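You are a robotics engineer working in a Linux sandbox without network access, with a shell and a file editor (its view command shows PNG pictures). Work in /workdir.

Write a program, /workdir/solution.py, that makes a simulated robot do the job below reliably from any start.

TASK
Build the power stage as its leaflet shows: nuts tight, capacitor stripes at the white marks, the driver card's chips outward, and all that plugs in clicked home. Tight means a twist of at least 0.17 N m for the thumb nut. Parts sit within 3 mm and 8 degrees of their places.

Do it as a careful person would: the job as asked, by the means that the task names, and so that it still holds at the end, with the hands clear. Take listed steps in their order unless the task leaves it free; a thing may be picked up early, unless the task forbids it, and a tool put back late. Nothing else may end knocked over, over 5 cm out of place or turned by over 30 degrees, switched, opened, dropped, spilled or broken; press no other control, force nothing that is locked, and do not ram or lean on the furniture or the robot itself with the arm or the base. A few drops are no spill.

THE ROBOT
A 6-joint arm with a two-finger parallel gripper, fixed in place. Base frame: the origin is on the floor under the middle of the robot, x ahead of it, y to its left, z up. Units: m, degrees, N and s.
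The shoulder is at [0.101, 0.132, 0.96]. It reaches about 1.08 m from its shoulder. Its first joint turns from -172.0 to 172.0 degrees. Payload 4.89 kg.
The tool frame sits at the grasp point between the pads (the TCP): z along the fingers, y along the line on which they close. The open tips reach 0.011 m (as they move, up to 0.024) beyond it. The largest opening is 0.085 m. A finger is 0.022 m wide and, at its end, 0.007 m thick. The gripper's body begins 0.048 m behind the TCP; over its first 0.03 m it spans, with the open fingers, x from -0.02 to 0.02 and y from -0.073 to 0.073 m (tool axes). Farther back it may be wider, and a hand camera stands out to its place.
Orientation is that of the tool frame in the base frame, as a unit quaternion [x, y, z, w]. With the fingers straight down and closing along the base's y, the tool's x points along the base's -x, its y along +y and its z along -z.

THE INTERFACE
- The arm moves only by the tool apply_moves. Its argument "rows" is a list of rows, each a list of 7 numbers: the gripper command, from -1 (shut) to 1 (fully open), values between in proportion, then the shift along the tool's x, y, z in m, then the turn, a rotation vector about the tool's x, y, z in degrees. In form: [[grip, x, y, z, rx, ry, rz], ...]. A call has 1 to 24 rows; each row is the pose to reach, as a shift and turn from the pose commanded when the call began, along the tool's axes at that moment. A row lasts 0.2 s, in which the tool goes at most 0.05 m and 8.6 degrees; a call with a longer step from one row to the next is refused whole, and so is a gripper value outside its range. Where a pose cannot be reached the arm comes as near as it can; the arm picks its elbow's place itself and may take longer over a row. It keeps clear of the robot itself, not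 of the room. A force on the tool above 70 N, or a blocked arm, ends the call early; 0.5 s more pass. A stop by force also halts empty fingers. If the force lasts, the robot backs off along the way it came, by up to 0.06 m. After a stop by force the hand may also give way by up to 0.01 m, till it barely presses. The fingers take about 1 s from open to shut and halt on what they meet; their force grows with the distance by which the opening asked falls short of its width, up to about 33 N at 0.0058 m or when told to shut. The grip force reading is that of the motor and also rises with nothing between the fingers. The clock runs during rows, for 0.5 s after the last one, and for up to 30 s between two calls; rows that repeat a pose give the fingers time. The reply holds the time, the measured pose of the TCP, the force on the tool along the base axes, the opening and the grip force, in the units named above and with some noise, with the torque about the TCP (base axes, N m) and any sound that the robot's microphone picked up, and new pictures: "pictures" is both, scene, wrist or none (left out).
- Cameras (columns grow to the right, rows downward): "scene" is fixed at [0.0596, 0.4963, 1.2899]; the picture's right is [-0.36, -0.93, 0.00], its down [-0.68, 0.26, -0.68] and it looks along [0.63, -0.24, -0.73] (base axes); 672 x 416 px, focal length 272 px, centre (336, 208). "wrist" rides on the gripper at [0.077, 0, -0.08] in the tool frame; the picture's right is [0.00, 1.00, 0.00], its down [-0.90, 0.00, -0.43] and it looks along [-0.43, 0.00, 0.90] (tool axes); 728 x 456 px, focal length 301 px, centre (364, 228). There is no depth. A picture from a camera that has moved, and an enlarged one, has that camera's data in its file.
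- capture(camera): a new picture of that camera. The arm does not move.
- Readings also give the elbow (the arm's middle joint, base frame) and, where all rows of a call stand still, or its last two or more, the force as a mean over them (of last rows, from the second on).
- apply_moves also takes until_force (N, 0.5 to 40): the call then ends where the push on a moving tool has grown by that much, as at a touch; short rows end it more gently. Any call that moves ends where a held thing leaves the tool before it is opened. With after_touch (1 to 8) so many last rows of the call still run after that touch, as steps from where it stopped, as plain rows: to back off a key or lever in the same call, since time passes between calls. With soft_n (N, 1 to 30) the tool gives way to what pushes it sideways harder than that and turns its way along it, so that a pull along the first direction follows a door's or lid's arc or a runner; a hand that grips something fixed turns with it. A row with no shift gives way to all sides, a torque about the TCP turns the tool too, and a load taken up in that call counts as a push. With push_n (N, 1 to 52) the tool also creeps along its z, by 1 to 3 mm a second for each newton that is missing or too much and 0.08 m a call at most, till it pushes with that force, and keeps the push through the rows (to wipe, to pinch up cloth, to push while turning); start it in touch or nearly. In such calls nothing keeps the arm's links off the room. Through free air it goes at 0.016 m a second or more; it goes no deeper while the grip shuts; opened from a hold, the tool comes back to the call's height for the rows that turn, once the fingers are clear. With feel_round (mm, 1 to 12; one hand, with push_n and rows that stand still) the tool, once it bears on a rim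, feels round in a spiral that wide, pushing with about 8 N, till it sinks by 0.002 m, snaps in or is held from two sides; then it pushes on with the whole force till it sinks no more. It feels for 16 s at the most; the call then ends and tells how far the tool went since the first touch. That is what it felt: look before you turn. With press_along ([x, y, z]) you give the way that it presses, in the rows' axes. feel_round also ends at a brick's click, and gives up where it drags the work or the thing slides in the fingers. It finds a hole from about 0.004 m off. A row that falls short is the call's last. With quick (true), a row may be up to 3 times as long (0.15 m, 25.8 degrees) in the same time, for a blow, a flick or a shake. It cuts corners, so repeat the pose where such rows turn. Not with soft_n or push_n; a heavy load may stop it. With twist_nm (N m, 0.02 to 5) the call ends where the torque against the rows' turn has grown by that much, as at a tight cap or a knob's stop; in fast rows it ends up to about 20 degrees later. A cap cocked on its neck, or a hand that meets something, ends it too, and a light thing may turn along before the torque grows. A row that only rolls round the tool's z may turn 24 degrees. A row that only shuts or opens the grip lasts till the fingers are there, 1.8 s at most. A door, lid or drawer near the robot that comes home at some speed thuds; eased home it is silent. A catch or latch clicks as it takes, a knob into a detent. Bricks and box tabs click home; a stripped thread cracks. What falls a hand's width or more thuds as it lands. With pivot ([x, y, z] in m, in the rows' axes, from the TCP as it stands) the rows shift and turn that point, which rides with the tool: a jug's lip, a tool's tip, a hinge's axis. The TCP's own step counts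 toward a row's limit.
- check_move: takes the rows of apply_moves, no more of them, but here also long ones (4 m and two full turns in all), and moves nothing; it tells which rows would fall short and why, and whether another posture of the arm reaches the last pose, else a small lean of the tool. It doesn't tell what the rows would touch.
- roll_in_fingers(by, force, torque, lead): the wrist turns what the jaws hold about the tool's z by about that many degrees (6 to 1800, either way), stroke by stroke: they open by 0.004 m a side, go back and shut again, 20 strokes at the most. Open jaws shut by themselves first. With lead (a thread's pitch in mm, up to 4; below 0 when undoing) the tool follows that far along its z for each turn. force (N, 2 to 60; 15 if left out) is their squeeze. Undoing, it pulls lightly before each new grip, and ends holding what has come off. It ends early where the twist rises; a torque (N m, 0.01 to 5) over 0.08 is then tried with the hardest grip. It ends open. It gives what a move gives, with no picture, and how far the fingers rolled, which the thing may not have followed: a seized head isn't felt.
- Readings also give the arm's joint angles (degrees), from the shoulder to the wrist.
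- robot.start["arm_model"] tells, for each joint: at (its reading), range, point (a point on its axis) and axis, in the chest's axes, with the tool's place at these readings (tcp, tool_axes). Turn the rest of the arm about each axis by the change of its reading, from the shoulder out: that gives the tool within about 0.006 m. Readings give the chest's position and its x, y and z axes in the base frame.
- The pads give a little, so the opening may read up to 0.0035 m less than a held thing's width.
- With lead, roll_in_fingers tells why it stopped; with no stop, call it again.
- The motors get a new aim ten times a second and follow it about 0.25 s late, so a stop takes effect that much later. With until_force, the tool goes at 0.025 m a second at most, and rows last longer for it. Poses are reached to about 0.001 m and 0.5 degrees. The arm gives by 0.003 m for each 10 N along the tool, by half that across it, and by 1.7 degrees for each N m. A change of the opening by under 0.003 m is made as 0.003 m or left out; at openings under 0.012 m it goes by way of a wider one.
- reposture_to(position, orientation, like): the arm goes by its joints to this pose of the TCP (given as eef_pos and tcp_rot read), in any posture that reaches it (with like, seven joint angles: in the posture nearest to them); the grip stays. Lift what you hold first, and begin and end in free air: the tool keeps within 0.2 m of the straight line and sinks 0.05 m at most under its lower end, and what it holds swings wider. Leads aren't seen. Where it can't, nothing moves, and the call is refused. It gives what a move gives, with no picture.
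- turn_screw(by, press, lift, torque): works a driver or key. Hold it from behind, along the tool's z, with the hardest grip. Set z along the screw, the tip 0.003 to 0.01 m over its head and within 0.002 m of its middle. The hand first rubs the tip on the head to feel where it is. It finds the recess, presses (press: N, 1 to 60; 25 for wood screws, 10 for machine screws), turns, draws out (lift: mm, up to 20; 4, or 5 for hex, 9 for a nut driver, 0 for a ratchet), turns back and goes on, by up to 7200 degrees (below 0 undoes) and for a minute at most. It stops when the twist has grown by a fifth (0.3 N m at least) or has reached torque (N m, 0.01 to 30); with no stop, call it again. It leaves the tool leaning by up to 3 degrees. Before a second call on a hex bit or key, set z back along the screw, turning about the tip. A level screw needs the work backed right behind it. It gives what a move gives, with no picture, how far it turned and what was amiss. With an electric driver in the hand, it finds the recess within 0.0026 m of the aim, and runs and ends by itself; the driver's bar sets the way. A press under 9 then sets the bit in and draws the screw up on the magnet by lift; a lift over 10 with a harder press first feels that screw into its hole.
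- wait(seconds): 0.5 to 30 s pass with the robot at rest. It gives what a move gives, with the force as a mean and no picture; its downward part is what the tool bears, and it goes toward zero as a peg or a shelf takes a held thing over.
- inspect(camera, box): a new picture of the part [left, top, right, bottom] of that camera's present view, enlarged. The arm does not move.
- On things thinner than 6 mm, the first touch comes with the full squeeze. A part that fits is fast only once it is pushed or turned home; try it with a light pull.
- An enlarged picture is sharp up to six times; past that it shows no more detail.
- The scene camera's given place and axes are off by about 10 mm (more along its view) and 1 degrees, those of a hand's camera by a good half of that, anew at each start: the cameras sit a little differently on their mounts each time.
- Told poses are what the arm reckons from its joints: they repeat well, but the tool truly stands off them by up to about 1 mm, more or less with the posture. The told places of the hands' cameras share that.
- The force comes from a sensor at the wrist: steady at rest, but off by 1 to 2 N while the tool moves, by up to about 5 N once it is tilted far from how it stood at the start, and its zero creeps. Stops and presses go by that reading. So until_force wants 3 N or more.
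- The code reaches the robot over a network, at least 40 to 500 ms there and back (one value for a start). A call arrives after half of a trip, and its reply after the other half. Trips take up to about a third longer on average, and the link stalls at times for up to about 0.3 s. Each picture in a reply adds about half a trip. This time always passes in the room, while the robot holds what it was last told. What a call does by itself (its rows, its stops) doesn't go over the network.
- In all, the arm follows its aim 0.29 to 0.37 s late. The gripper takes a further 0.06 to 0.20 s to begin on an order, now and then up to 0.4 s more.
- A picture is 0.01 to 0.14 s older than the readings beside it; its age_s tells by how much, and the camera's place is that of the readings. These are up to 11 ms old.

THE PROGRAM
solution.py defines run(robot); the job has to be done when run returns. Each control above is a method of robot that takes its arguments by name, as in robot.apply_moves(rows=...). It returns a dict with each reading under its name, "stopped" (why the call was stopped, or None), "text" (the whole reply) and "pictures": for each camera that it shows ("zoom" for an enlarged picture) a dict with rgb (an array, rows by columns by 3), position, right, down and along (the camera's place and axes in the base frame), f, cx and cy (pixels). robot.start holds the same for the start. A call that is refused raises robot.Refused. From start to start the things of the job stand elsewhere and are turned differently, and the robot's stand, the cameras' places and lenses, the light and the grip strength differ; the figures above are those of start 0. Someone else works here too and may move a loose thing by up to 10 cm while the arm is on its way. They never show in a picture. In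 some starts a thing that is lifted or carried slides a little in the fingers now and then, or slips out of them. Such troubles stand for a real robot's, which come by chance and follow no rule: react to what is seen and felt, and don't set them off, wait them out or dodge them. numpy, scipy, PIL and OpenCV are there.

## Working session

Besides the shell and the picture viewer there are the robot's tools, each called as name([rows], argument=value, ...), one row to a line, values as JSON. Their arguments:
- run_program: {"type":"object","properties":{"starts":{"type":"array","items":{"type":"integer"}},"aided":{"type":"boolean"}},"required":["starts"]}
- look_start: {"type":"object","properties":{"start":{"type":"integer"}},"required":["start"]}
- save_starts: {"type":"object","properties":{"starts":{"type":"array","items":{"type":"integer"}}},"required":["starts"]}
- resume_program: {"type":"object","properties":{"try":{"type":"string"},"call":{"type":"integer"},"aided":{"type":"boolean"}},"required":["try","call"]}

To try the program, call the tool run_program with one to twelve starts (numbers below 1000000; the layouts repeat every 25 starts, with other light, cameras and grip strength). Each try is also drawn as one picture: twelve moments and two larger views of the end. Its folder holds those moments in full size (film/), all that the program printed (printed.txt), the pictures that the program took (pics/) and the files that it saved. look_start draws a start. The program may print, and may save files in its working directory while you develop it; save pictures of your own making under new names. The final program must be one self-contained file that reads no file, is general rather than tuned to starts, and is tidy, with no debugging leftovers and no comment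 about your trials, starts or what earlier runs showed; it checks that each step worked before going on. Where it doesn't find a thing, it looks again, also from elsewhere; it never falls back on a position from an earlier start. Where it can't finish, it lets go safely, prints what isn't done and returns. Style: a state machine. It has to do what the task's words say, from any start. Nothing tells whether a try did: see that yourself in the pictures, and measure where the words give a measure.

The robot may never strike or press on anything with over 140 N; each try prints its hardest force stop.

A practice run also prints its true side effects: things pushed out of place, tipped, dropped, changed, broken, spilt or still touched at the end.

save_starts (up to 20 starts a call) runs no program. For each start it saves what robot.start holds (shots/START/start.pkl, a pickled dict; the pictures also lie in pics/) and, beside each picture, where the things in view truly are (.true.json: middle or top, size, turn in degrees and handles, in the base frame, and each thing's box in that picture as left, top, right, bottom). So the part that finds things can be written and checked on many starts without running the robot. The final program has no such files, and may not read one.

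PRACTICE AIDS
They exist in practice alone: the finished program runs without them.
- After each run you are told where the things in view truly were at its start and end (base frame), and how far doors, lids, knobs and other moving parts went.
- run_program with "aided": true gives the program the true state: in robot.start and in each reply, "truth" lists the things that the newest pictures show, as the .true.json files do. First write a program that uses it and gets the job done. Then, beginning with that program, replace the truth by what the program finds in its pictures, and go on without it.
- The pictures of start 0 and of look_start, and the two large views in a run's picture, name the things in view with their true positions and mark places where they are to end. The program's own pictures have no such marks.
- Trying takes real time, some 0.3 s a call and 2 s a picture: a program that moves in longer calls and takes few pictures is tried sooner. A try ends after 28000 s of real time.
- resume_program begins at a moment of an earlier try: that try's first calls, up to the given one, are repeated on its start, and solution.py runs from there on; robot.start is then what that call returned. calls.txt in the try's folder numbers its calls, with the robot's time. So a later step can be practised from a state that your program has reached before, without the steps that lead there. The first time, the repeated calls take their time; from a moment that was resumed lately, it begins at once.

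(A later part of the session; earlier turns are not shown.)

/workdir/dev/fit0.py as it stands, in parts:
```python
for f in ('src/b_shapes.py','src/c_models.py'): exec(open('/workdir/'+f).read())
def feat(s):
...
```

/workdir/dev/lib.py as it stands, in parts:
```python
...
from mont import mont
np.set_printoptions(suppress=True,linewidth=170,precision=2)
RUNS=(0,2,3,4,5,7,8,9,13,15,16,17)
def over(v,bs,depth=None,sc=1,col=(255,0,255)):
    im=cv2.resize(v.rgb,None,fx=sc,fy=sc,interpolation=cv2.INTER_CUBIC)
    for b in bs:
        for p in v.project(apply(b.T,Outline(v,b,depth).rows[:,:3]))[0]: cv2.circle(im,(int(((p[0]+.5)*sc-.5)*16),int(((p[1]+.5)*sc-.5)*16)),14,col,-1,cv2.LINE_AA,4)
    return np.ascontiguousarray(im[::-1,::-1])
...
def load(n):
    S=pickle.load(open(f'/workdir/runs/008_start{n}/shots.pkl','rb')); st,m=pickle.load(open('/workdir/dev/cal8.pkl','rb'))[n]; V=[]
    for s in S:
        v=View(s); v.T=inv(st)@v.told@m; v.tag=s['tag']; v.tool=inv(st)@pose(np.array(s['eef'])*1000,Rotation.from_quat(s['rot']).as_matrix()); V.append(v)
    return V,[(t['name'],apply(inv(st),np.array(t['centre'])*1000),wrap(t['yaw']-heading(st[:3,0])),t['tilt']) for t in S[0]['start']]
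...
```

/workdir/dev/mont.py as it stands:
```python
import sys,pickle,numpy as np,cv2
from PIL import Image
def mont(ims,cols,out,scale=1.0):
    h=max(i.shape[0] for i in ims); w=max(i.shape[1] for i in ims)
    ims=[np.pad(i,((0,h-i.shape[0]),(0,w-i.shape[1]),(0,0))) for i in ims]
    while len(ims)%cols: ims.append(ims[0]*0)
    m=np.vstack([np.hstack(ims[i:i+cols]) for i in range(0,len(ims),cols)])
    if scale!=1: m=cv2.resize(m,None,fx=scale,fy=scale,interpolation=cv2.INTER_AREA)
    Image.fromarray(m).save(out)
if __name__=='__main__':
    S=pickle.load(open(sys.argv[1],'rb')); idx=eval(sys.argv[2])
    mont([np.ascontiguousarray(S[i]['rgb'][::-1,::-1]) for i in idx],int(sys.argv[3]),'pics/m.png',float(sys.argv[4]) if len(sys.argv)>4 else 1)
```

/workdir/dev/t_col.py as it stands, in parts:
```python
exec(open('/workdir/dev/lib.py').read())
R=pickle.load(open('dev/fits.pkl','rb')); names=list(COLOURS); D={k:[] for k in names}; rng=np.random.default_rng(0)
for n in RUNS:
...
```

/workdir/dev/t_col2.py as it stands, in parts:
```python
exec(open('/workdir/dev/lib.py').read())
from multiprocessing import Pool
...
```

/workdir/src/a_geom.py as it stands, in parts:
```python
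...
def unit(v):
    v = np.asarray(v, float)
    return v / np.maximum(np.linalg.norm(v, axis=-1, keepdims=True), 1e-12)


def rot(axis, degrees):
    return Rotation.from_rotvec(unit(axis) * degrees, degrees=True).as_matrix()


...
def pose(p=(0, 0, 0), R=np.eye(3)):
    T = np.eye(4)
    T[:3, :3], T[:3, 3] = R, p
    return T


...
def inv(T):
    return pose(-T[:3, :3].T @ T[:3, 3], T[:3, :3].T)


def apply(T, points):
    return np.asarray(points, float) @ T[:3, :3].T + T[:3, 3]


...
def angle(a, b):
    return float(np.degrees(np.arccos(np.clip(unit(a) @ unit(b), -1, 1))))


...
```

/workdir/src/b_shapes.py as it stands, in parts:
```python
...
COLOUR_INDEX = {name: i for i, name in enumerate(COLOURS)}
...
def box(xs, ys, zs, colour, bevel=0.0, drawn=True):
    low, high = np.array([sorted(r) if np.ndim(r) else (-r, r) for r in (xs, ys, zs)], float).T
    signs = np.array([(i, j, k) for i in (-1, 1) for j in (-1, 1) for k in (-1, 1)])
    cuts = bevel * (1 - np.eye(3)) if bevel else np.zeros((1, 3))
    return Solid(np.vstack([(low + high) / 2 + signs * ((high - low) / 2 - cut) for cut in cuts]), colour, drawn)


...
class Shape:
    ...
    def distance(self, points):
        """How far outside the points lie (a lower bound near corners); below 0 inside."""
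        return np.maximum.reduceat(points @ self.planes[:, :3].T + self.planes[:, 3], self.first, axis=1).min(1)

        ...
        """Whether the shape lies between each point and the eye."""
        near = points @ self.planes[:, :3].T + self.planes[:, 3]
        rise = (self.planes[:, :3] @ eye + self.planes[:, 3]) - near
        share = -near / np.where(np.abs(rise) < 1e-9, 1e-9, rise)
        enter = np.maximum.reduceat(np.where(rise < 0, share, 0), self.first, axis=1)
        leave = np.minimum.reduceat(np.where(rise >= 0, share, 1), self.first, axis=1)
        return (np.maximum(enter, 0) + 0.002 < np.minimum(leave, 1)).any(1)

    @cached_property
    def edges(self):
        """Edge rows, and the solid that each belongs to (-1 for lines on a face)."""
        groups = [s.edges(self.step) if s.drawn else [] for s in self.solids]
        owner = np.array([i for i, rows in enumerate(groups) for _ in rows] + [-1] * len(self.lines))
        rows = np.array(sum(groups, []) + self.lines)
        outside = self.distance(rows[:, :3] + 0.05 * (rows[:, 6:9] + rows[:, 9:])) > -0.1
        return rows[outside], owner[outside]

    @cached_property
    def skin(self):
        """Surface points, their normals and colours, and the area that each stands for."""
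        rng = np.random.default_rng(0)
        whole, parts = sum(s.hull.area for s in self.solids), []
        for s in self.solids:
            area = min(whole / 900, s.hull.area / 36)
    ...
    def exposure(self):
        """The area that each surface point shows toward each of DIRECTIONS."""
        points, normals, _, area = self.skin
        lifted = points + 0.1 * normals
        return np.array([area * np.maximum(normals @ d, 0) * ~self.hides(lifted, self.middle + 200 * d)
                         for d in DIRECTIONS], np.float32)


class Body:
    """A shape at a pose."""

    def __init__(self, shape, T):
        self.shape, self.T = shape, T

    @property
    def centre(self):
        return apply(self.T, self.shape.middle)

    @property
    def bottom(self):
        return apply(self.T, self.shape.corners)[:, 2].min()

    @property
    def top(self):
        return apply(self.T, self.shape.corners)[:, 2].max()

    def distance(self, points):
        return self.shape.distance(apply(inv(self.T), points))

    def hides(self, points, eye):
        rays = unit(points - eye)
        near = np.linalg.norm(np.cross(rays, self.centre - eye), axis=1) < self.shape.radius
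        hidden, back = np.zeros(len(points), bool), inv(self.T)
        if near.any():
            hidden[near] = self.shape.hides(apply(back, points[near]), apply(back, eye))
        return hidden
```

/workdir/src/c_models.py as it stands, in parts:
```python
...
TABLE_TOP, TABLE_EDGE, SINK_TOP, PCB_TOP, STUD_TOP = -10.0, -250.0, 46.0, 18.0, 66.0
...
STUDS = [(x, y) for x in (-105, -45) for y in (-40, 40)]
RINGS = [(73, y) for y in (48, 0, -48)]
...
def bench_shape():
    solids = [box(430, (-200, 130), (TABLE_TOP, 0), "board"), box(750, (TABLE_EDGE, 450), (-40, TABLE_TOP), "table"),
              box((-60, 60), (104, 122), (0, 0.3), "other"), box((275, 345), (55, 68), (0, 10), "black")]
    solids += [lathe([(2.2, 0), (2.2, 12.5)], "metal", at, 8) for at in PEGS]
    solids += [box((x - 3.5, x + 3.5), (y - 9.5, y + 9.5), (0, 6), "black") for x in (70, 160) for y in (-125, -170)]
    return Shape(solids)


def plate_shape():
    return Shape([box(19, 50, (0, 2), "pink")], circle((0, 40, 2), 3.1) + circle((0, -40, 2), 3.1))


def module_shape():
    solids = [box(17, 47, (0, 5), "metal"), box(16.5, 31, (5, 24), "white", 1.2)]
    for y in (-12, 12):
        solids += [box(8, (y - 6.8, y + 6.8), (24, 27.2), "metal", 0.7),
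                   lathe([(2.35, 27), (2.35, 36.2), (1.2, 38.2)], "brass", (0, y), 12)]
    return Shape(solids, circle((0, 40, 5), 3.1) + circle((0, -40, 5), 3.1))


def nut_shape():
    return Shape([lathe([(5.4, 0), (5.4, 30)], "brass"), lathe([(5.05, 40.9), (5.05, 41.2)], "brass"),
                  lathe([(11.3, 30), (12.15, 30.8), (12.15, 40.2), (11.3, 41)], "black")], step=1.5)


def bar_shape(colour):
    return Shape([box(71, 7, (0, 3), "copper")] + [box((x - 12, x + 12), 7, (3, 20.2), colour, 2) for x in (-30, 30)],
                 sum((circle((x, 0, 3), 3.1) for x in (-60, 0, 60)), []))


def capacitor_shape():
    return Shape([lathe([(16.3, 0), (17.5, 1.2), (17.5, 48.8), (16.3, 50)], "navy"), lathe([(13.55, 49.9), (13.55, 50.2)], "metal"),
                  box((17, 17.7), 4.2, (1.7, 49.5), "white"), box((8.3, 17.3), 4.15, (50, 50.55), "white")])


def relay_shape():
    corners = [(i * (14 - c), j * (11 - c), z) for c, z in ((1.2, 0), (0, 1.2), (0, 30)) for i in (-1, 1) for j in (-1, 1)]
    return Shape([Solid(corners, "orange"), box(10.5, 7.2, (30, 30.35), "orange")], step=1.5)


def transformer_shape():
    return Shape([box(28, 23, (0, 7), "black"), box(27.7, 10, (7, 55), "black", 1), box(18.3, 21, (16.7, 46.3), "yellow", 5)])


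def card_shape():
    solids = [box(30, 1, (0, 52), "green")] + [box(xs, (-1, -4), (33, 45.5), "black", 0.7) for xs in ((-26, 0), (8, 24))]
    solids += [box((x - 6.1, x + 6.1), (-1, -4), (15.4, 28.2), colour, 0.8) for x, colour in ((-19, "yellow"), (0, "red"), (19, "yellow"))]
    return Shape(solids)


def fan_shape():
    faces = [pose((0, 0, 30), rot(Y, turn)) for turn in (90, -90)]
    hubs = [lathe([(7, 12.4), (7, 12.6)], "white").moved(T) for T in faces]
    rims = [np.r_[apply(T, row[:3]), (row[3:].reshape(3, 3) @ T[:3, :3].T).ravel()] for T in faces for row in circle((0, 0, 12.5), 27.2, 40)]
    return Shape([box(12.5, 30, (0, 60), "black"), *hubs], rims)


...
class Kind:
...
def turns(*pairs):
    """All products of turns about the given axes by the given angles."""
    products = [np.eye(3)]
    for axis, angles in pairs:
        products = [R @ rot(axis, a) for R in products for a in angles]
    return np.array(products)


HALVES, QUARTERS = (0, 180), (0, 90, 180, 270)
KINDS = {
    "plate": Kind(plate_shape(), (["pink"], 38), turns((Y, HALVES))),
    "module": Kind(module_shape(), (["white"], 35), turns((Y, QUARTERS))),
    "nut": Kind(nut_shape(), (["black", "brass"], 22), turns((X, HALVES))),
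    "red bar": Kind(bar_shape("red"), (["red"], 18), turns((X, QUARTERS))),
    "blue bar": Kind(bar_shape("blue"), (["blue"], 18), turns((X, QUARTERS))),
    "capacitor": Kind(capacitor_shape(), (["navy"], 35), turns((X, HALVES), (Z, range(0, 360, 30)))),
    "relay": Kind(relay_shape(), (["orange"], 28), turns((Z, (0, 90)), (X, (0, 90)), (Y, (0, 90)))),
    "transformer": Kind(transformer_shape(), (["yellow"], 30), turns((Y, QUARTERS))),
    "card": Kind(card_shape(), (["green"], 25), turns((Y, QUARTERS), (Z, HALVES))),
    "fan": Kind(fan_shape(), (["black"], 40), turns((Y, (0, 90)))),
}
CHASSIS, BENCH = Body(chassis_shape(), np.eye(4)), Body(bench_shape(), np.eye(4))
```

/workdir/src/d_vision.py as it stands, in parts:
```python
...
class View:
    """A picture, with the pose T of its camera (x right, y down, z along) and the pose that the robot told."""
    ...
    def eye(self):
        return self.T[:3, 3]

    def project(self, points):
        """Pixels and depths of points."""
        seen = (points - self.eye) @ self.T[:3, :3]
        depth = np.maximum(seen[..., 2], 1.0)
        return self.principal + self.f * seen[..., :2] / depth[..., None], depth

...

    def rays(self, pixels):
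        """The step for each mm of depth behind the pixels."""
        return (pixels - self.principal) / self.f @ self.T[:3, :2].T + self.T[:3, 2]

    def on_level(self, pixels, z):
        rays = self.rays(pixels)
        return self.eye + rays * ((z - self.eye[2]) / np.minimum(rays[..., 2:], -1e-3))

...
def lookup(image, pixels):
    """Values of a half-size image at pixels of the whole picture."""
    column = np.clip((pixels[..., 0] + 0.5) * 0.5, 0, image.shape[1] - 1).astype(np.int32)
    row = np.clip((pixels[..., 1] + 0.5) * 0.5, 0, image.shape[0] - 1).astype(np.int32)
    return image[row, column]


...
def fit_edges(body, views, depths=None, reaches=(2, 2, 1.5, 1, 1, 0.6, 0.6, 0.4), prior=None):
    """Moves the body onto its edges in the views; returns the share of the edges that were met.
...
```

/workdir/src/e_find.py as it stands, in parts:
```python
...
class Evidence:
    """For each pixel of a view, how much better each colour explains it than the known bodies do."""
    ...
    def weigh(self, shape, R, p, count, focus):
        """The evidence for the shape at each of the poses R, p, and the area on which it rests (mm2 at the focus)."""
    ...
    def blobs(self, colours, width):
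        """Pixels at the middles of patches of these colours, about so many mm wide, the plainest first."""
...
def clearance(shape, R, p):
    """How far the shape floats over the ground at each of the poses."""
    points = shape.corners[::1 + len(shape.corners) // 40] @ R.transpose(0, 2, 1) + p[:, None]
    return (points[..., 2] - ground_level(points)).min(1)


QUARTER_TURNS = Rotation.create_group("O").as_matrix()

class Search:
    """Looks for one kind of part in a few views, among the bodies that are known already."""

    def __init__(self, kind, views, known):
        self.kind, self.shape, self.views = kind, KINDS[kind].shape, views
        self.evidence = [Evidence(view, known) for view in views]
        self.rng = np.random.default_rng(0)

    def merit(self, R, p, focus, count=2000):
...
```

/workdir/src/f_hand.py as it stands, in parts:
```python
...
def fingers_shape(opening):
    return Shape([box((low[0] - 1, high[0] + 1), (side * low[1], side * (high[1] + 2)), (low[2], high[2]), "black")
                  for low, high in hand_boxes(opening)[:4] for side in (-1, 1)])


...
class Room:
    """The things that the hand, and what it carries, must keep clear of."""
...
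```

View /workdir/pics/m.png

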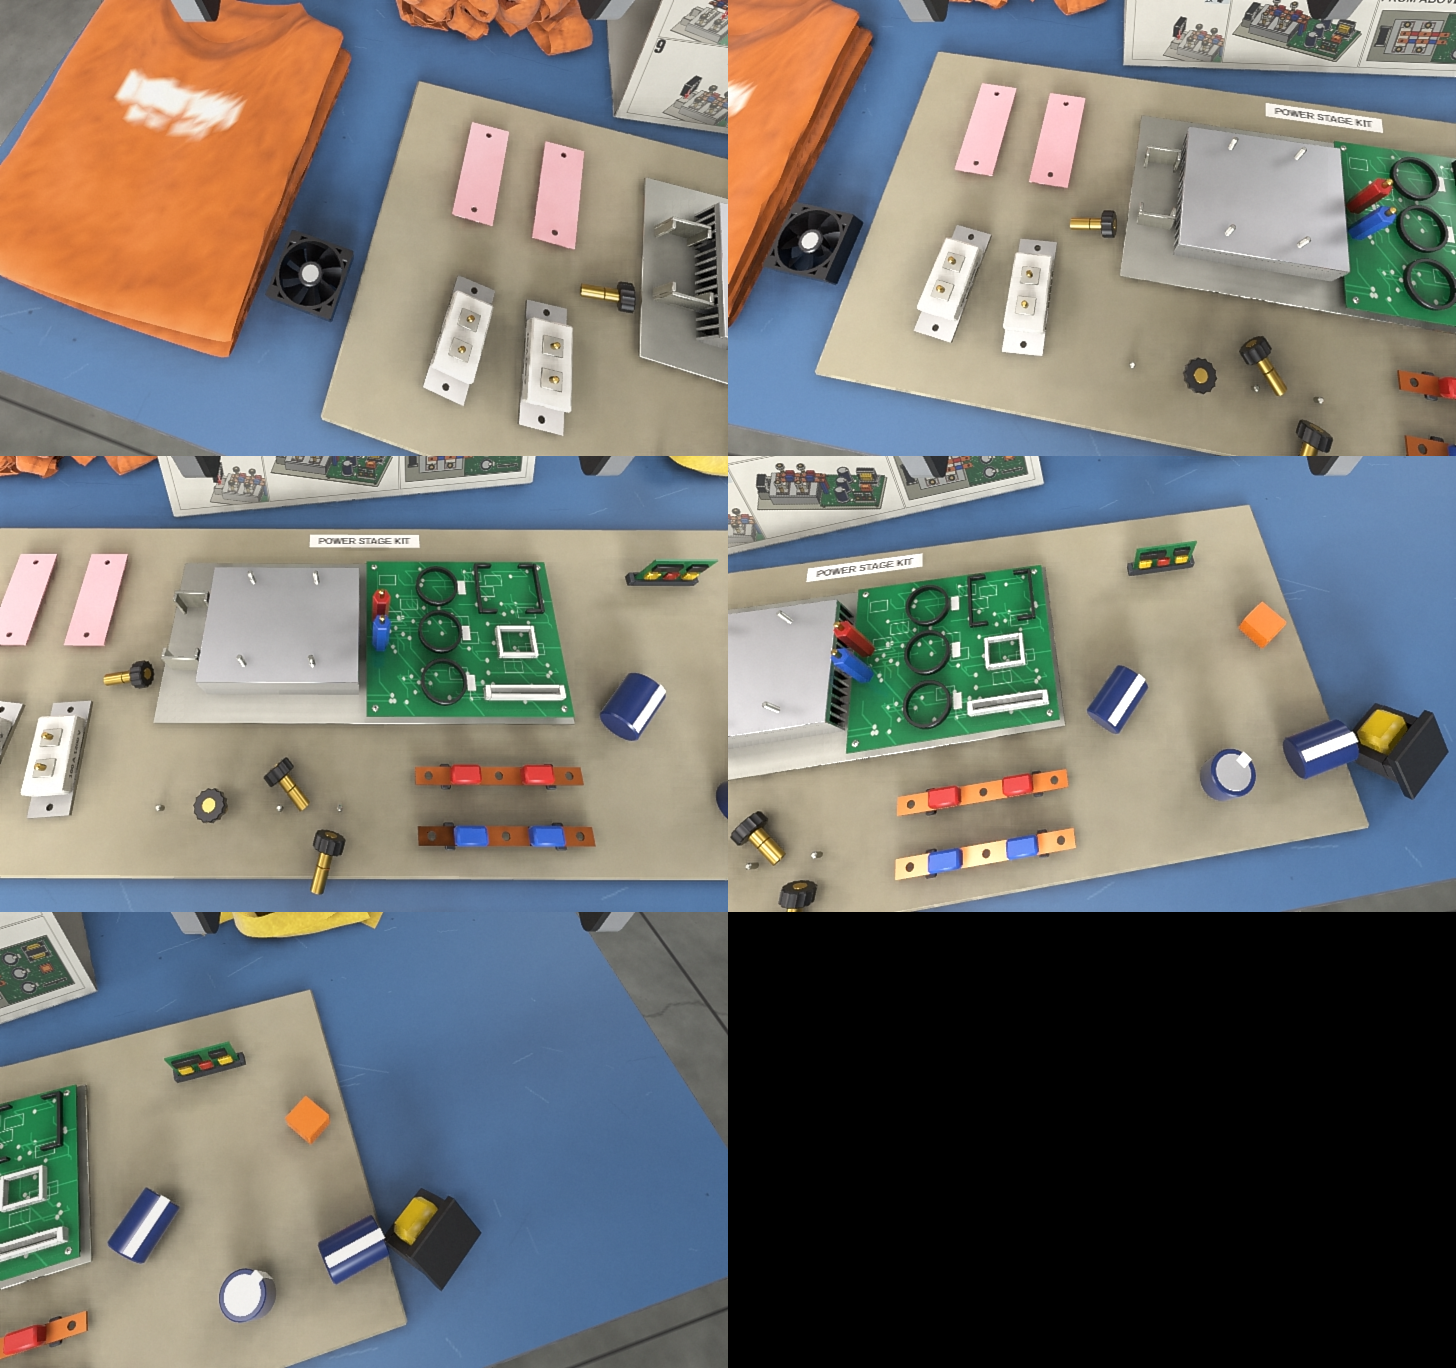

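```bash
cd /workdir; cat > dev/t_relay.py <<'EOF'
exec(open('/workdir/dev/lib.py').read())
R=[r for r in pickle.load(open('dev/fits.pkl','rb')) if r[1]==15]
ims=[]
for n,i,T,bad,e,c,im in R:
    V,th=load(n); vs=[v for v in V if v.tag=='15']; b=Body(KINDS['relay'].shape,T)
    txt=f'{n} tilt {angle(T[:3,2],Z):.0f}/{th[15][3]} '
    for v in vs:
        px=v.project(b.centre)[0].astype(int); ims.append(np.ascontiguousarray(v.rgb[max(px[1]-85,0):px[1]+85,px[0]-85:px[0]+85][::-1,::-1]))
        cv2.putText(ims[-1],f'{n} {th[15][3]}',(2,12),0,.45,(255,255,255),1)
        for z,s in ((30,1),(0,-1)):
            cosv=unit(v.eye-apply(T,(0,0,z)))@T[:3,2]*s
            if cosv<0.15: continue
            inner=[(x,y,z) for x in np.linspace(-9,9,13) for y in (-5.6,5.6)]+[(x,y,z) for y in np.linspace(-5.6,5.6,9) for x in (-9,9)]
            outer=[(x,y,z) for x in np.linspace(-9,9,13) for y in (-8.6,8.6)]+[(x,y,z) for y in np.linspace(-5.6,5.6,9) for x in (-11.8,11.8)]
            f=lambda P: cv2.remap(v.features,v.project(apply(T,P))[0].astype(np.float32)[None],None,cv2.INTER_LINEAR)[0]
            txt+=f' | z{z} cos {cosv:.2f} {np.round(np.median(f(inner)-f(outer),axis=0),3)}'
    print(txt.replace('\n',''))
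mont(ims,8,'pics/m.png')
EOF
sed -i 's/precision=2/precision=3/' dev/lib.py; python3 dev/t_relay.py
```

```text
0 tilt 90/90  | z0 cos 0.45 [ 0.001  0.001 -0.013]
2 tilt 89/90  | z0 cos 0.44 [ 0.101 -0.071  0.035]
3 tilt 88/90  | z30 cos 0.49 [ 0.007  0.006 -0.048] | z30 cos 0.18 [-0.001  0.017  0.089]
4 tilt 90/90  | z0 cos 0.42 [-0.003  0.002  0.001]
5 tilt 91/90  | z0 cos 0.48 [-0.006  0.009 -0.063]
7 tilt 91/90  | z0 cos 0.47 [ 0.228 -0.248  0.288]
8 tilt 90/112  | z0 cos 0.46 [-0.011  0.006 -0.01 ]
9 tilt 91/90  | z0 cos 0.46 [ 0.01   0.039 -0.213] | z0 cos 0.16 [ 0.019  0.085 -0.078]
13 tilt 80/80  | z0 cos 0.28 [-0.017  0.002  0.012] | z30 cos 0.29 [ 0.179 -0.207  0.156]
15 tilt 90/90  | z0 cos 0.62 [ 0.234 -0.335  0.346]
16 tilt 90/90  | z0 cos 0.45 [ 0.241 -0.216  0.234]
17 tilt 90/112  | z0 cos 0.74 [-0.002  0.003 -0.007]
```

View /workdir/pics/m.png

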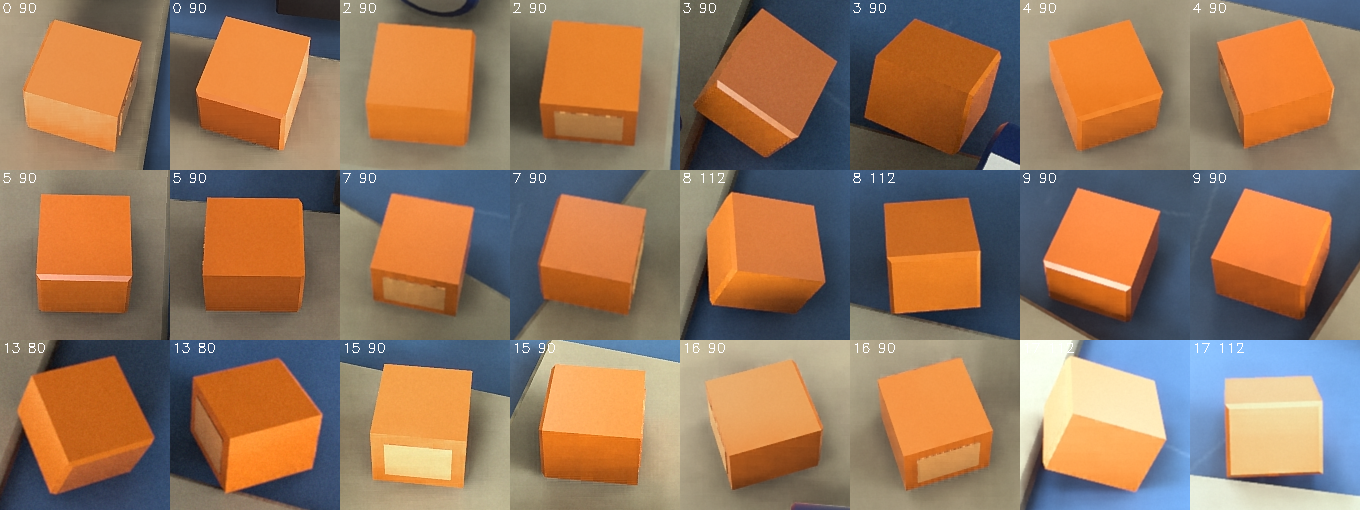

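```bash
cd /workdir; python3 - <<'EOF'
import re
s=open('src/e_find.py').read()
a=s.index('class Search:')
s=s[:a]+'''def label_contrast(T, views):
    """How much paler the middle of a relay's top is than its border; None where no view shows that end."""
    facing = [unit(view.eye - apply(T, 30 * Z)) @ T[:3, 2] for view in views]
    if max(facing) < 0.22:
        return None
    view, along = views[int(np.argmax(facing))], np.linspace(-1, 1, 11)
    inner, outer = [[(9 * a, s * y, 30) for a in along for s in (-1, 1)] + [(s * x, 5.6 * a, 30) for a in along for s in (-1, 1)]
                    for x, y in ((9, 5.6), (11.8, 8.6))]
    shades = cv2.remap(view.features, view.project(apply(T, [inner, outer]))[0].astype(np.float32), None, cv2.INTER_LINEAR)
    return float(np.median((shades[0] - shades[1]) @ (1, -1, 0)))


class Search:
    """Fits one kind of part to the evidence of a few views."""

    def __init__(self, kind, evidence):
        self.kind, self.shape, self.evidence = kind, KINDS[kind].shape, evidence
        self.views, self.depths = [e.view for e in evidence], [e.depth for e in evidence]
        self.rng = np.random.default_rng(0)

    def merit(self, R, p, focus, count=2000):
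        evidence, area = np.sum([e.weigh(self.shape, R, p, count, focus) for e in self.evidence], axis=0)
        lift = clearance(self.shape, R, p)
        return evidence - area * np.minimum(0.03 * np.maximum(lift - 9, 0) + 0.1 * np.maximum(-lift - 2, 0), 0.8), area

    def seeds(self):
        """Places worth a search, the likeliest first."""
        found, places = [], []
        for e in self.evidence:
            for strength, pixel in e.blobs(*KINDS[self.kind].mark):
                behind = e.view.eye + e.view.rays(pixel) * lookup(e.depth, pixel)
                found.append((strength, e.view.on_level(pixel, np.clip(behind[2], TABLE_TOP, 80) + 15)))
        for _, place in sorted(found, key=lambda f: -f[0]):
            if within_bench(place) and all(np.linalg.norm(place - other) > 18 for other in places):
                places.append(place)
        return places

    def climb(self, R, centre, focus, schedule):
        """Improves the best of the poses by ever smaller random steps; returns them as parts, the best first."""
        middle, rng = self.shape.middle, self.rng
        for keep, children, step, count in schedule:
            R, centre = np.repeat(R[:keep], children, 0), np.repeat(centre[:keep], children, 0)
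            size = step * rng.random((len(R), 1)) * (np.arange(len(R))[:, None] % children > 0)
            turn = rng.normal(size=(len(R), 3)) * size * 1.5 / np.maximum(self.shape.levers, 12)
            R = R @ Rotation.from_rotvec(turn * (rng.random(turn.shape) < 0.6)).as_matrix()
            centre = centre + rng.normal(size=centre.shape) * size * (rng.random(centre.shape) < 0.6)
            merit = self.merit(R, centre - R @ middle, focus, count)[0].reshape(-1, children)
            best = (merit.argmax(1) + np.arange(len(merit)) * children)[np.argsort(-merit.max(1))]
            R, centre = R[best], centre[best]
        return [Part(self.kind, pose(c - r @ middle, r)) for r, c in zip(R, centre)]

    def rough(self, place, tries=2000):
        """Parts near the place that suit the colours, the best first."""
        rng, shape = self.rng, self.shape
        turn = Rotation.from_euler("ZX", np.column_stack([rng.uniform(0, 7, tries), rng.normal(0, 0.15, tries)]))
        R = turn.as_matrix() @ QUARTER_TURNS[rng.integers(0, 24, tries)]
        marked = shape.skin[0][np.isin(shape.skin[2], [COLOUR_INDEX[c] for c in KINDS[self.kind].mark[0]])]
        anchor = (marked[rng.integers(0, len(marked), tries)] + marked.mean(0)) / 2
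        p = place + rng.normal(0, 3, (tries, 3)) - np.einsum("nij,nj->ni", R, anchor)
        p[:, 2] -= clearance(shape, R, p)
        order = np.argsort(-self.merit(R, p, place, 160)[0])
        R, centre = R[order], (p + R @ shape.middle)[order]
        return self.climb(R, centre, place, [(40, 10, 6, 160)] * 3 + [(16, 16, 4, 300)] * 3 + [(6, 20, 2.5, 600)] * 3)

    def refine(self, part, reaches=(2.5, 2, 1.5, 1.5, 1, 1, 0.7, 0.5)):
        """Fits the part to the edges, and notes on it the share of them that were met and how well its colours agree."""
        part.grain = max(view.project(part.centre)[1] / view.f for view in self.views)
        near = max(0.7, 1.1 * part.grain)
        fit_edges(part, self.views, self.depths, [max(reach, 0.7 * near) for reach in reaches])
        part.edges = fit_edges(part, self.views, self.depths, (near,))
        merit, area = self.merit(part.T[None, :3, :3], part.T[None, :3, 3], part.centre)
        part.area, part.colour = area[0], merit[0] / max(area[0], 1)
        part.score = merit[0] + 4 * part.edges * area[0]
        return part

    def best_of(self, parts, *reaches):
        return max((self.refine(part, *reaches) for part in parts), key=lambda part: part.score)

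    def polish(self, part):
        """The best fit among the part's pose and those that could be mistaken for it."""
        R, centre = part.T[:3, :3] @ KINDS[self.kind].lookalikes, part.centre
        part = self.best_of([part, *self.climb(R, np.tile(centre, (len(R), 1)), centre, [(len(R), 16, 2, 600)] * 3)[:6]])
        for _ in range(2):
            if part.edges < 0.85:
                R, centre = part.T[:3, :3], part.centre
                up = R[:, np.abs(R[2]).argmax()] * np.sign(R[2, np.abs(R[2]).argmax()])
                tipped = [rot(np.cross(up, Z) + 1e-9 * X, angle(up, Z)) @ R] + [R @ rot(axis, a) for axis in (X, Y, Z) for a in (-20, 20)]
                part = self.best_of([part] + [Part(self.kind, pose(centre - r @ self.shape.middle, r)) for r in tipped])
        return self.label_up(part) if self.kind == "relay" else part

    def label_up(self, relay):
        """The relay turned so that its top is the end that bears the label."""
        poses = [relay.T @ pose(15 * Z, rot(Y, quarter)) @ pose(-15 * Z) for quarter in QUARTERS]
        contrasts = [label_contrast(T, self.views) for T in poses]
        plainest = int(np.argmax([contrast or 0 for contrast in contrasts]))
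        if (contrasts[plainest] or 0) > 0.08:
            return self.refine(Part("relay", poses[plainest]))
        return relay if contrasts[0] is None else self.refine(Part("relay", poses[2]))

    def find(self, place):
        """The part near the place, or None."""
        parts = self.rough(place)
        if self.merit(parts[0].T[None, :3, :3], parts[0].T[None, :3, 3], place)[0][0] <= 0:
            return None
        part = self.best_of(parts[:3], (3, 2, 1.5, 1))
        if part.edges < 0.25 or part.colour < 0.1:
            return None
        part = self.polish(part)
        return part if part.plain else None


def within_bench(place):
    return abs(place[0]) < 680 and TABLE_EDGE - 10 < place[1] < (150 if abs(place[0]) < 240 else 300)


class Stock:
    """The parts that lie loose and those that are mounted, as the pictures last showed them."""

    def __init__(self):
        self.loose, self.mounted = [], []

    def bodies(self, without=None):
        return [body for body in (BENCH, CHASSIS, *self.mounted, *self.loose) if body is not without]

    def room(self, without=None):
        return Room(self.bodies(without))

    def missing(self, kind):
        return sum(seat.kind == kind for seat in SEATS) - sum(part.kind == kind for part in self.loose + self.mounted)

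    def search(self, kind, views, without=None):
        return Search(kind, [Evidence(view, self.bodies(without)) for view in views])

    def confirm(self, part, views):
        """Fits a loose part anew where the views show it, and strikes it off if it is no longer there."""
        views = [view for view in views if view.frames(part)]
        if not views:
            return
        fresh = self.search(part.kind, views, part).refine(Part(part.kind, part.T), (3, 3, 2, 1.5, 1, 1, 0.7, 0.5))
        if not fresh.plain and fresh.area > 0.5 * len(views) * part.shape.least_area:
            self.loose.remove(part)
        elif fresh.plain and (len(views) > 1 or np.linalg.norm(fresh.centre - part.centre) > 3):
            part.T = fresh.T

    def seek(self, kind, views):
        """Looks for those parts of a kind that are not accounted for."""
        search, failures = self.search(kind, views), 0
        for place in search.seeds():
            if any(part.distance(place[None])[0] < 4 for part in self.loose if part.kind == kind):
                continue
            showing = sorted(search.evidence, key=lambda e: -e.view.margin(place))
            part = Search(kind, showing[:1] + [e for e in showing[1:3] if e.view.margin(place) > 10]).find(place)
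            if part and all(other.distance(part.centre[None])[0] > 1 for other in self.loose + self.mounted):
                self.loose.append(part)
                search = self.search(kind, views)
            else:
                failures += 1
            if self.missing(kind) <= 0 or failures > 7:
                return

    def update(self, views):
        for part in list(self.loose):
            self.confirm(part, views)
        for kind in KINDS:
            if self.missing(kind) > 0:
                self.seek(kind, views)
'''
open('src/e_find.py','w').write(s)

s=open('src/c_models.py').read()
a=s.index('KINDS = {'); b=s.index('CHASSIS, BENCH =')
s=s[:a]+'''KINDS = {
    "transformer": Kind(transformer_shape(), (["yellow"], 30), turns((Y, QUARTERS))),
    "card": Kind(card_shape(), (["green"], 25), turns((Y, QUARTERS), (Z, HALVES))),
    "capacitor": Kind(capacitor_shape(), (["navy"], 35), turns((X, HALVES), (Z, range(0, 360, 30)))),
    "module": Kind(module_shape(), (["white"], 35), turns((Y, QUARTERS))),
    "plate": Kind(plate_shape(), (["pink"], 38), turns((Y, HALVES))),
    "red bar": Kind(bar_shape("red"), (["red"], 18), turns((X, QUARTERS))),
    "blue bar": Kind(bar_shape("blue"), (["blue"], 18), turns((X, QUARTERS))),
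    "fan": Kind(fan_shape(), (["black"], 40), turns((Y, (0, 90)))),
    "relay": Kind(relay_shape(), (["orange"], 28), turns((Z, (0, 90)), (X, (0, 90)), (Y, (0, 90)))),
    "nut": Kind(nut_shape(), (["black", "brass"], 22), turns((X, HALVES))),
}
'''+s[b:]+'''

class Part(Body):
    """A part of the kit, with the measures of its last fit."""

    def __init__(self, kind, T):
        super().__init__(KINDS[kind].shape, T)
        self.kind = kind
        self.edges = self.colour = self.area = self.score = self.grain = 0.0

    @property
    def plain(self):
        """Whether the pictures leave no doubt that it is there."""
        return self.edges > 0.45 and self.colour > 0.5 and self.area > 0.4 * self.shape.least_area


@dataclass(eq=False)
class Seat:
    kind: str
    place: tuple
    lead: float  # how far above its place the part meets what guides it
    part: Part = None


SEATS = [*(Seat("plate", (x, 0, SINK_TOP), 20) for x in (-105, -45)),
         *(Seat("module", (x, 0, SINK_TOP + 2), 18) for x in (-105, -45)),
         *(Seat("nut", (x, y, SINK_TOP + 7), 13) for x, y in STUDS),
         Seat("red bar", (-45, 12, 75.2), 12), Seat("blue bar", (-45, -12, 75.2), 12),
         *(Seat("capacitor", (x, y, PCB_TOP), 8) for x, y in RINGS),
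         Seat("relay", (143, -10, PCB_TOP), 8.3), Seat("transformer", (143, 46, PCB_TOP), 7),
         Seat("card", (143, -58, PCB_TOP), 10.3), Seat("fan", (-165, 0, 4), 34)]
'''
open('src/c_models.py','w').write(s)

s=open('src/b_shapes.py').read()
s=s.replace('''

class Body:''','''
    @cached_property
    def least_area(self):
        """An area that the shape shows from nearly every side."""
        return float(np.percentile(self.exposure.sum(1), 15))


class Body:''')
open('src/b_shapes.py','w').write(s)

s=open('src/d_vision.py').read()
s=s.replace('''    def rays(self, pixels):''','''    def margin(self, point):
        """How far inside the picture's border a point lies, in mm."""
        pixel, depth = self.project(point)
        return float(min(*pixel, *(self.size - pixel)) * depth / self.f)

    def frames(self, body):
        return self.margin(body.centre) > 0.5 * body.shape.radius

    def rays(self, pixels):''')
open('src/d_vision.py','w').write(s)
EOF
cat >> dev/lib.py <<'EOF'
def mkview(s):
    v=View.__new__(View); v.rgb=s['rgb']; v.f=s['f']; v.principal=s['pr']; v.size=np.array(v.rgb.shape[1::-1]); v.T=v.told=s['T']; v.likelihood=None
    v.hand=[Body(fingers_shape(s['w']),s['tool'])]; v.tool=s['tool']; return v
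NAME={'pink insulator plate':'plate','white switching module':'module','small square fan':'fan','thumb nut':'nut','red bus bar':'red bar','blue bus bar':'blue bar','striped capacitor':'capacitor','main transformer':'transformer','orange start relay':'relay'}
EOF
cat > dev/t_stock.py <<'EOF'
exec(open('/workdir/dev/lib.py').read())
from multiprocessing import Pool
def job(n):
    S,st,th=pickle.load(open(f'runs/009_start{n}/survey.pkl','rb')); V=[mkview(s) for s in S]
    th=[(NAME.get(t['name'],t['name']),apply(inv(st),np.array(t['centre'])*1000),t['tilt']) for t in th or []]
    k=Stock(); t=time.time(); k.update(V); txt=f'{n}: {time.time()-t:.1f}s missing {[(q,k.missing(q)) for q in KINDS if k.missing(q)]}\n'; res=[]
    for p in k.loose:
        c=[x for x in th if x[0]==p.kind]; e=tl=-1
        if c: x=min(c,key=lambda x:np.linalg.norm(x[1]-p.centre)); e=np.linalg.norm(x[1]-p.centre); tl=x[2]
        tilt=angle(p.T[:3,2],Z); bad=e>4 or (c and abs(tilt-tl)>8 and p.kind not in('plate','fan'))
        if bad or p.edges<0.55 or p.colour<0.7 or len(sys.argv)>1: txt+=f'   {p.kind} {p.centre.round()} err {e:.1f} tilt {tilt:.0f}/{tl} edges {p.edges:.2f} col {p.colour:.2f} area {p.area/p.shape.least_area:.1f}\n'
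        res.append((p.kind,p.edges,p.colour))
    return txt,res
if __name__=='__main__':
    with Pool(2) as P: R=P.map(job,eval(sys.argv[1]) if len(sys.argv)>1 else (1,2,4,6,8,9,11,14,18,19))
    print(''.join(t for t,_ in R)); R=sum((r for _,r in R),[])
    for k in KINDS:
        a=np.array([r[1:] for r in R if r[0]==k])
        if len(a): print(k,len(a),'edges',np.percentile(a[:,0],[0,50,100]),'colour',np.percentile(a[:,1],[0,50,100]))
EOF
time python3 dev/t_stock.py
```

```text
1: 16.1s missing []
   card [310.  66.  28.] err -1.0 tilt 177/-1 edges 0.76 col 0.50 area 5.3
   nut [ -74. -196.   -1.] err 6.8 tilt 97/102 edges 0.89 col 2.60 area 1.1
2: 14.8s missing []
   capacitor [477. -79.   5.] err 4.2 tilt 92/90 edges 0.71 col 2.32 area 2.3
   capacitor [ 234. -187.   15.] err 4.3 tilt 89/90 edges 0.68 col 2.15 area 2.4
   module [-357. -143.  -12.] err 31.4 tilt 179/0 edges 0.87 col 1.78 area 3.4
   module [-239. -122.   20.] err 1.8 tilt 1/0 edges 0.54 col 1.99 area 5.1
4: 15.6s missing []
   nut [ -31. -189.    2.] err 8.0 tilt 74/73 edges 0.89 col 2.01 area 1.2
6: 14.9s missing [('capacitor', 1)]
   fan [-448.  -87.   22.] err 5.3 tilt 101/15 edges 0.80 col 2.59 area 2.3
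8: 16.8s missing []
   module [ 539. -257.   16.] err 816.2 tilt 172/0 edges 0.85 col 1.96 area 0.8
9: 13.3s missing [('card', 1)]
   capacitor [ 233. -171.    5.] err 13.2 tilt 96/90 edges 0.80 col 1.70 area 1.2
   nut [ -72. -178.   -1.] err 11.1 tilt 79/76 edges 0.98 col 1.88 area 1.0
11: 13.0s missing []
   card [312.  64.  38.] err -1.0 tilt 85/-1 edges 0.50 col 0.91 area 3.9
   capacitor [326. -10.  23.] err 5.0 tilt 91/90 edges 0.70 col 2.27 area 2.3
   capacitor [404. -19.  21.] err 4.9 tilt 92/90 edges 0.61 col 2.14 area 2.4
   relay [-277.  220.   10.] err 552.7 tilt 139/90 edges 0.87 col 2.64 area 1.0
14: 15.2s missing []
   card [311.  63.  48.] err -1.0 tilt 154/-1 edges 0.46 col 1.76 area 2.9
18: 13.5s missing []
   card [306.  68.  33.] err -1.0 tilt 91/-1 edges 0.50 col 1.07 area 3.4
   relay [-281.  212.   34.] err 587.6 tilt 133/90 edges 0.47 col 2.36 area 1.4
19: 11.4s missing []

transformer 10 edges [0.656 0.781 0.896] colour [1.945 2.367 2.688]
card 9 edges [0.456 0.639 0.775] colour [0.502 1.292 1.764]
capacitor 29 edges [0.609 0.718 0.854] colour [1.705 2.32  2.688]
module 20 edges [0.543 0.716 0.868] colour [1.195 1.973 2.58 ]
plate 20 edges [0.86  0.978 0.996] colour [2.691 2.844 2.921]
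red bar 10 edges [0.559 0.901 0.966] colour [2.158 2.635 2.789]
blue bar 10 edges [0.732 0.94  0.969] colour [2.01  2.234 2.479]
fan 10 edges [0.72  0.793 0.879] colour [2.157 2.461 2.594]
relay 10 edges [0.474 0.848 0.987] colour [2.359 2.809 2.937]
nut 40 edges [0.617 0.83  0.977] colour [1.489 2.287 2.881]
real	1m24.630s
user	2m22.725s
sys	0m1.939s
```

```bash
cd /workdir; cat > /tmp/a.py <<'EOF'
exec(open('/workdir/dev/lib.py').read())
ims=[]
for n in (1,9,11,14,18,4):
    S,st,th=pickle.load(open(f'runs/009_start{n}/survey.pkl','rb')); V=[mkview(s) for s in S][3:]
    k=Stock(); s=k.search('card',V); out=[]
    for R in (np.eye(3),rot(Z,180)):
        p=s.refine(Part('card',pose((310,62,2),R))); out.append(p); print(n,p.T[:3,3],round(angle(p.T[:3,2],Z)),round(p.edges,2),round(p.colour,2),round(p.score))
    p=max(out,key=lambda p:p.score)
    for v in V[:1]:
        px=v.project(p.centre)[0]; im=over(v,[p],sc=5); c=(np.array(im.shape[1::-1])-px*5).astype(int); ims.append(im[max(c[1]-170,0):c[1]+170,c[0]-240:c[0]+240])
mont(ims,3,'pics/m.png')
EOF
python3 /tmp/a.py
```

```text
1 [310.608  64.076  -1.067] 1 0.79 1.43 12513
1 [310.235  66.336   0.01 ] 4 0.77 0.34 8954
9 [310.219  64.178  -0.975] 2 0.79 1.56 13237
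9 [310.401  66.359  -1.544] 4 0.82 0.33 7225
11 [309.895  61.869   1.395] 1 0.79 1.29 13132
11 [309.805  63.435   1.671] 3 0.68 0.1 5903
14 [310.905  65.279  -2.757] 2 0.73 1.18 11293
14 [311.079  66.997  -2.183] 4 0.79 0.08 6415
18 [310.47   64.223  -1.714] 1 0.8 1.38 12692
18 [310.182  65.847  -1.274] 3 0.78 0.23 8654
4 [310.733  64.624  -0.855] 1 0.8 1.56 13402
4 [311.295  66.223  -0.923] 3 0.71 0.17 9346
```

View /workdir/pics/m.png

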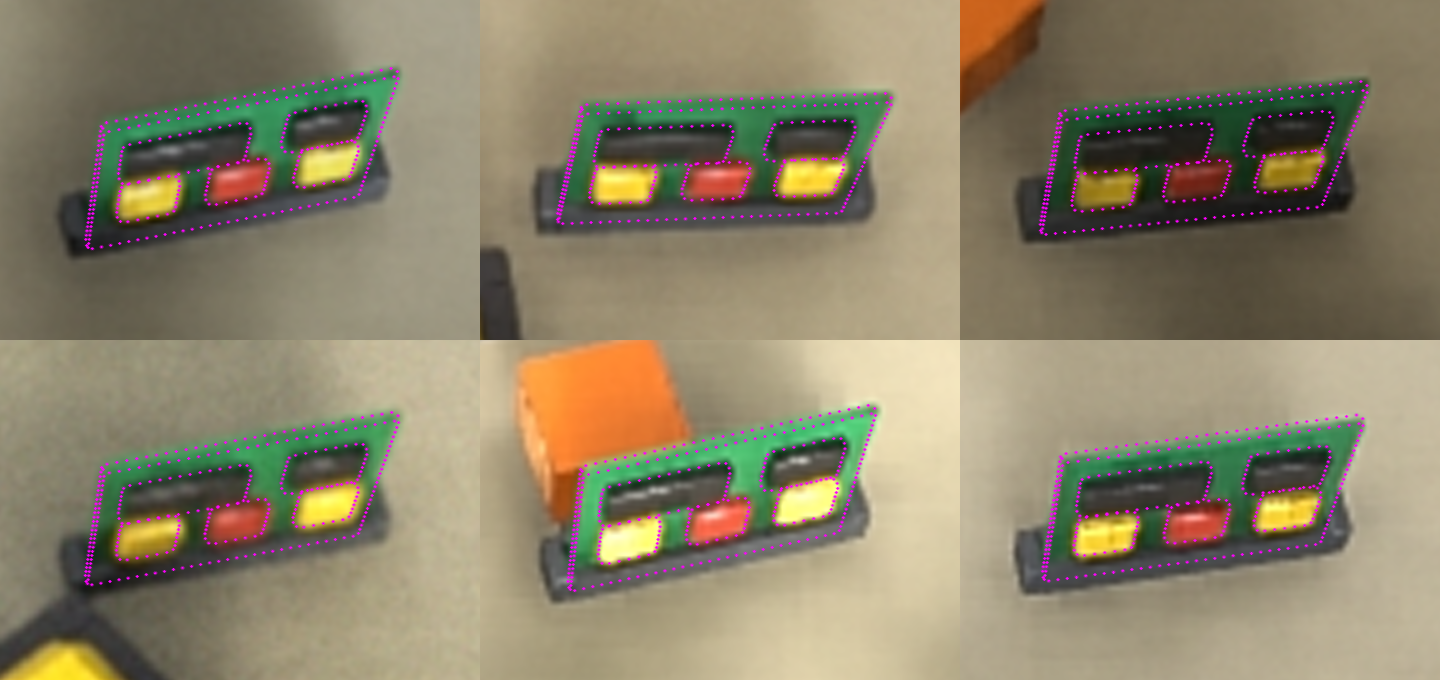

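```bash
cd /workdir; python3 - <<'EOF'
s=open('src/e_find.py').read()
s=s.replace('''        p[:, 2] -= clearance(shape, R, p)
''','''        ray = unit(place - self.views[0].eye)
        p -= np.clip(clearance(shape, R, p), -45, 45)[:, None] * ray / ray[2]
        p[:, 2] -= clearance(shape, R, p)
''')
s=s.replace('''        found, places = [], []
        for e in self.evidence:
            for strength, pixel in e.blobs(*KINDS[self.kind].mark):
                behind = e.view.eye + e.view.rays(pixel) * lookup(e.depth, pixel)
                found.append((strength, e.view.on_level(pixel, np.clip(behind[2], TABLE_TOP, 80) + 15)))
        for _, place in sorted(found, key=lambda f: -f[0]):
            if within_bench(place) and all(np.linalg.norm(place - other) > 18 for other in places):
                places.append(place)
        return places
''','''        found, seeds = [], []
        for e in self.evidence:
            for strength, pixel in e.blobs(*KINDS[self.kind].mark):
                behind = e.view.eye + e.view.rays(pixel) * lookup(e.depth, pixel)
                place = e.view.on_level(pixel, np.clip(behind[2], TABLE_TOP, 80) + 15)
                astray = not (-500 < place[0] < 560 and -225 < place[1] < 160)
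                found.append((strength * (0.2 if astray else 1) + 0.002 * min(e.view.margin(place), 100), place, e.view))
        for _, place, view in sorted(found, key=lambda f: -f[0]):
            if within_bench(place) and all(np.linalg.norm(place - other) > 18 for other, _ in seeds):
                seeds.append((place, view))
        return seeds
''').replace('"""Places worth a search, the likeliest first."""','"""Places worth a search, each with the view that shows it, the likeliest first."""')
s=s.replace('''        for place in search.seeds():
''','''        for place, view in search.seeds():
''').replace('''key=lambda e: -e.view.margin(place))''','''key=lambda e: (e.view is not view, -e.view.margin(place)))''').replace("if e.view.margin(place) > 10]","if e.view.margin(place) > -10]")
s=s.replace('''        part = self.best_of(parts[:3], (3, 2, 1.5, 1))''','''        part = self.best_of(parts[:4], (3, 2, 1.5, 1))''')
open('src/e_find.py','w').write(s)
s=open('src/c_models.py').read()
s=s.replace('box((275, 345), (55, 68), (0, 10), "black")','box((275, 345), (58, 72), (0, 10), "black")')
open('src/c_models.py','w').write(s)
EOF
time python3 dev/t_stock.py
```

```text
1: 17.1s missing []
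   module [ 426. -259.    7.] err 734.0 tilt 176/0 edges 0.86 col 1.75 area 1.4
2: 17.3s missing []
   capacitor [ 236. -187.   13.] err 6.6 tilt 95/90 edges 0.76 col 1.56 area 2.4
   module [-357. -143.  -12.] err 31.4 tilt 179/0 edges 0.87 col 1.76 area 3.4
4: 19.4s missing [('card', 1)]
6: 17.2s missing [('capacitor', 1)]
   fan [-448.  -87.   22.] err 5.3 tilt 101/15 edges 0.80 col 2.59 area 2.3
8: 18.3s missing []
   module [ 530. -258.    8.] err 806.9 tilt 172/0 edges 0.89 col 1.62 area 0.8
9: 15.2s missing []
11: 14.9s missing []
   capacitor [326. -10.  22.] err 4.1 tilt 91/90 edges 0.72 col 2.25 area 3.1
   capacitor [404. -19.  21.] err 4.9 tilt 92/90 edges 0.61 col 2.14 area 2.4
14: 16.1s missing []
   card [311.  63.  48.] err -1.0 tilt 154/-1 edges 0.46 col 1.74 area 2.9
18: 14.9s missing []
   nut [-109. -206.    5.] err 1.5 tilt 86/97 edges 0.96 col 2.79 area 1.1
19: 14.0s missing []

transformer 10 edges [0.659 0.781 0.896] colour [1.944 2.39  2.688]
card 9 edges [0.456 0.739 0.82 ] colour [1.085 1.331 1.745]
capacitor 29 edges [0.609 0.731 0.854] colour [1.565 2.312 2.666]
module 20 edges [0.553 0.719 0.891] colour [1.197 1.936 2.58 ]
plate 20 edges [0.859 0.956 0.996] colour [2.691 2.843 2.922]
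red bar 10 edges [0.558 0.9   0.963] colour [2.169 2.624 2.819]
blue bar 10 edges [0.707 0.923 0.973] colour [2.013 2.235 2.332]
fan 10 edges [0.72  0.793 0.879] colour [2.158 2.397 2.647]
relay 10 edges [0.77  0.857 0.972] colour [2.439 2.808 2.937]
nut 40 edges [0.599 0.82  0.962] colour [1.449 2.288 2.792]
real	1m37.170s
user	2m42.178s
sys	0m2.201s
```

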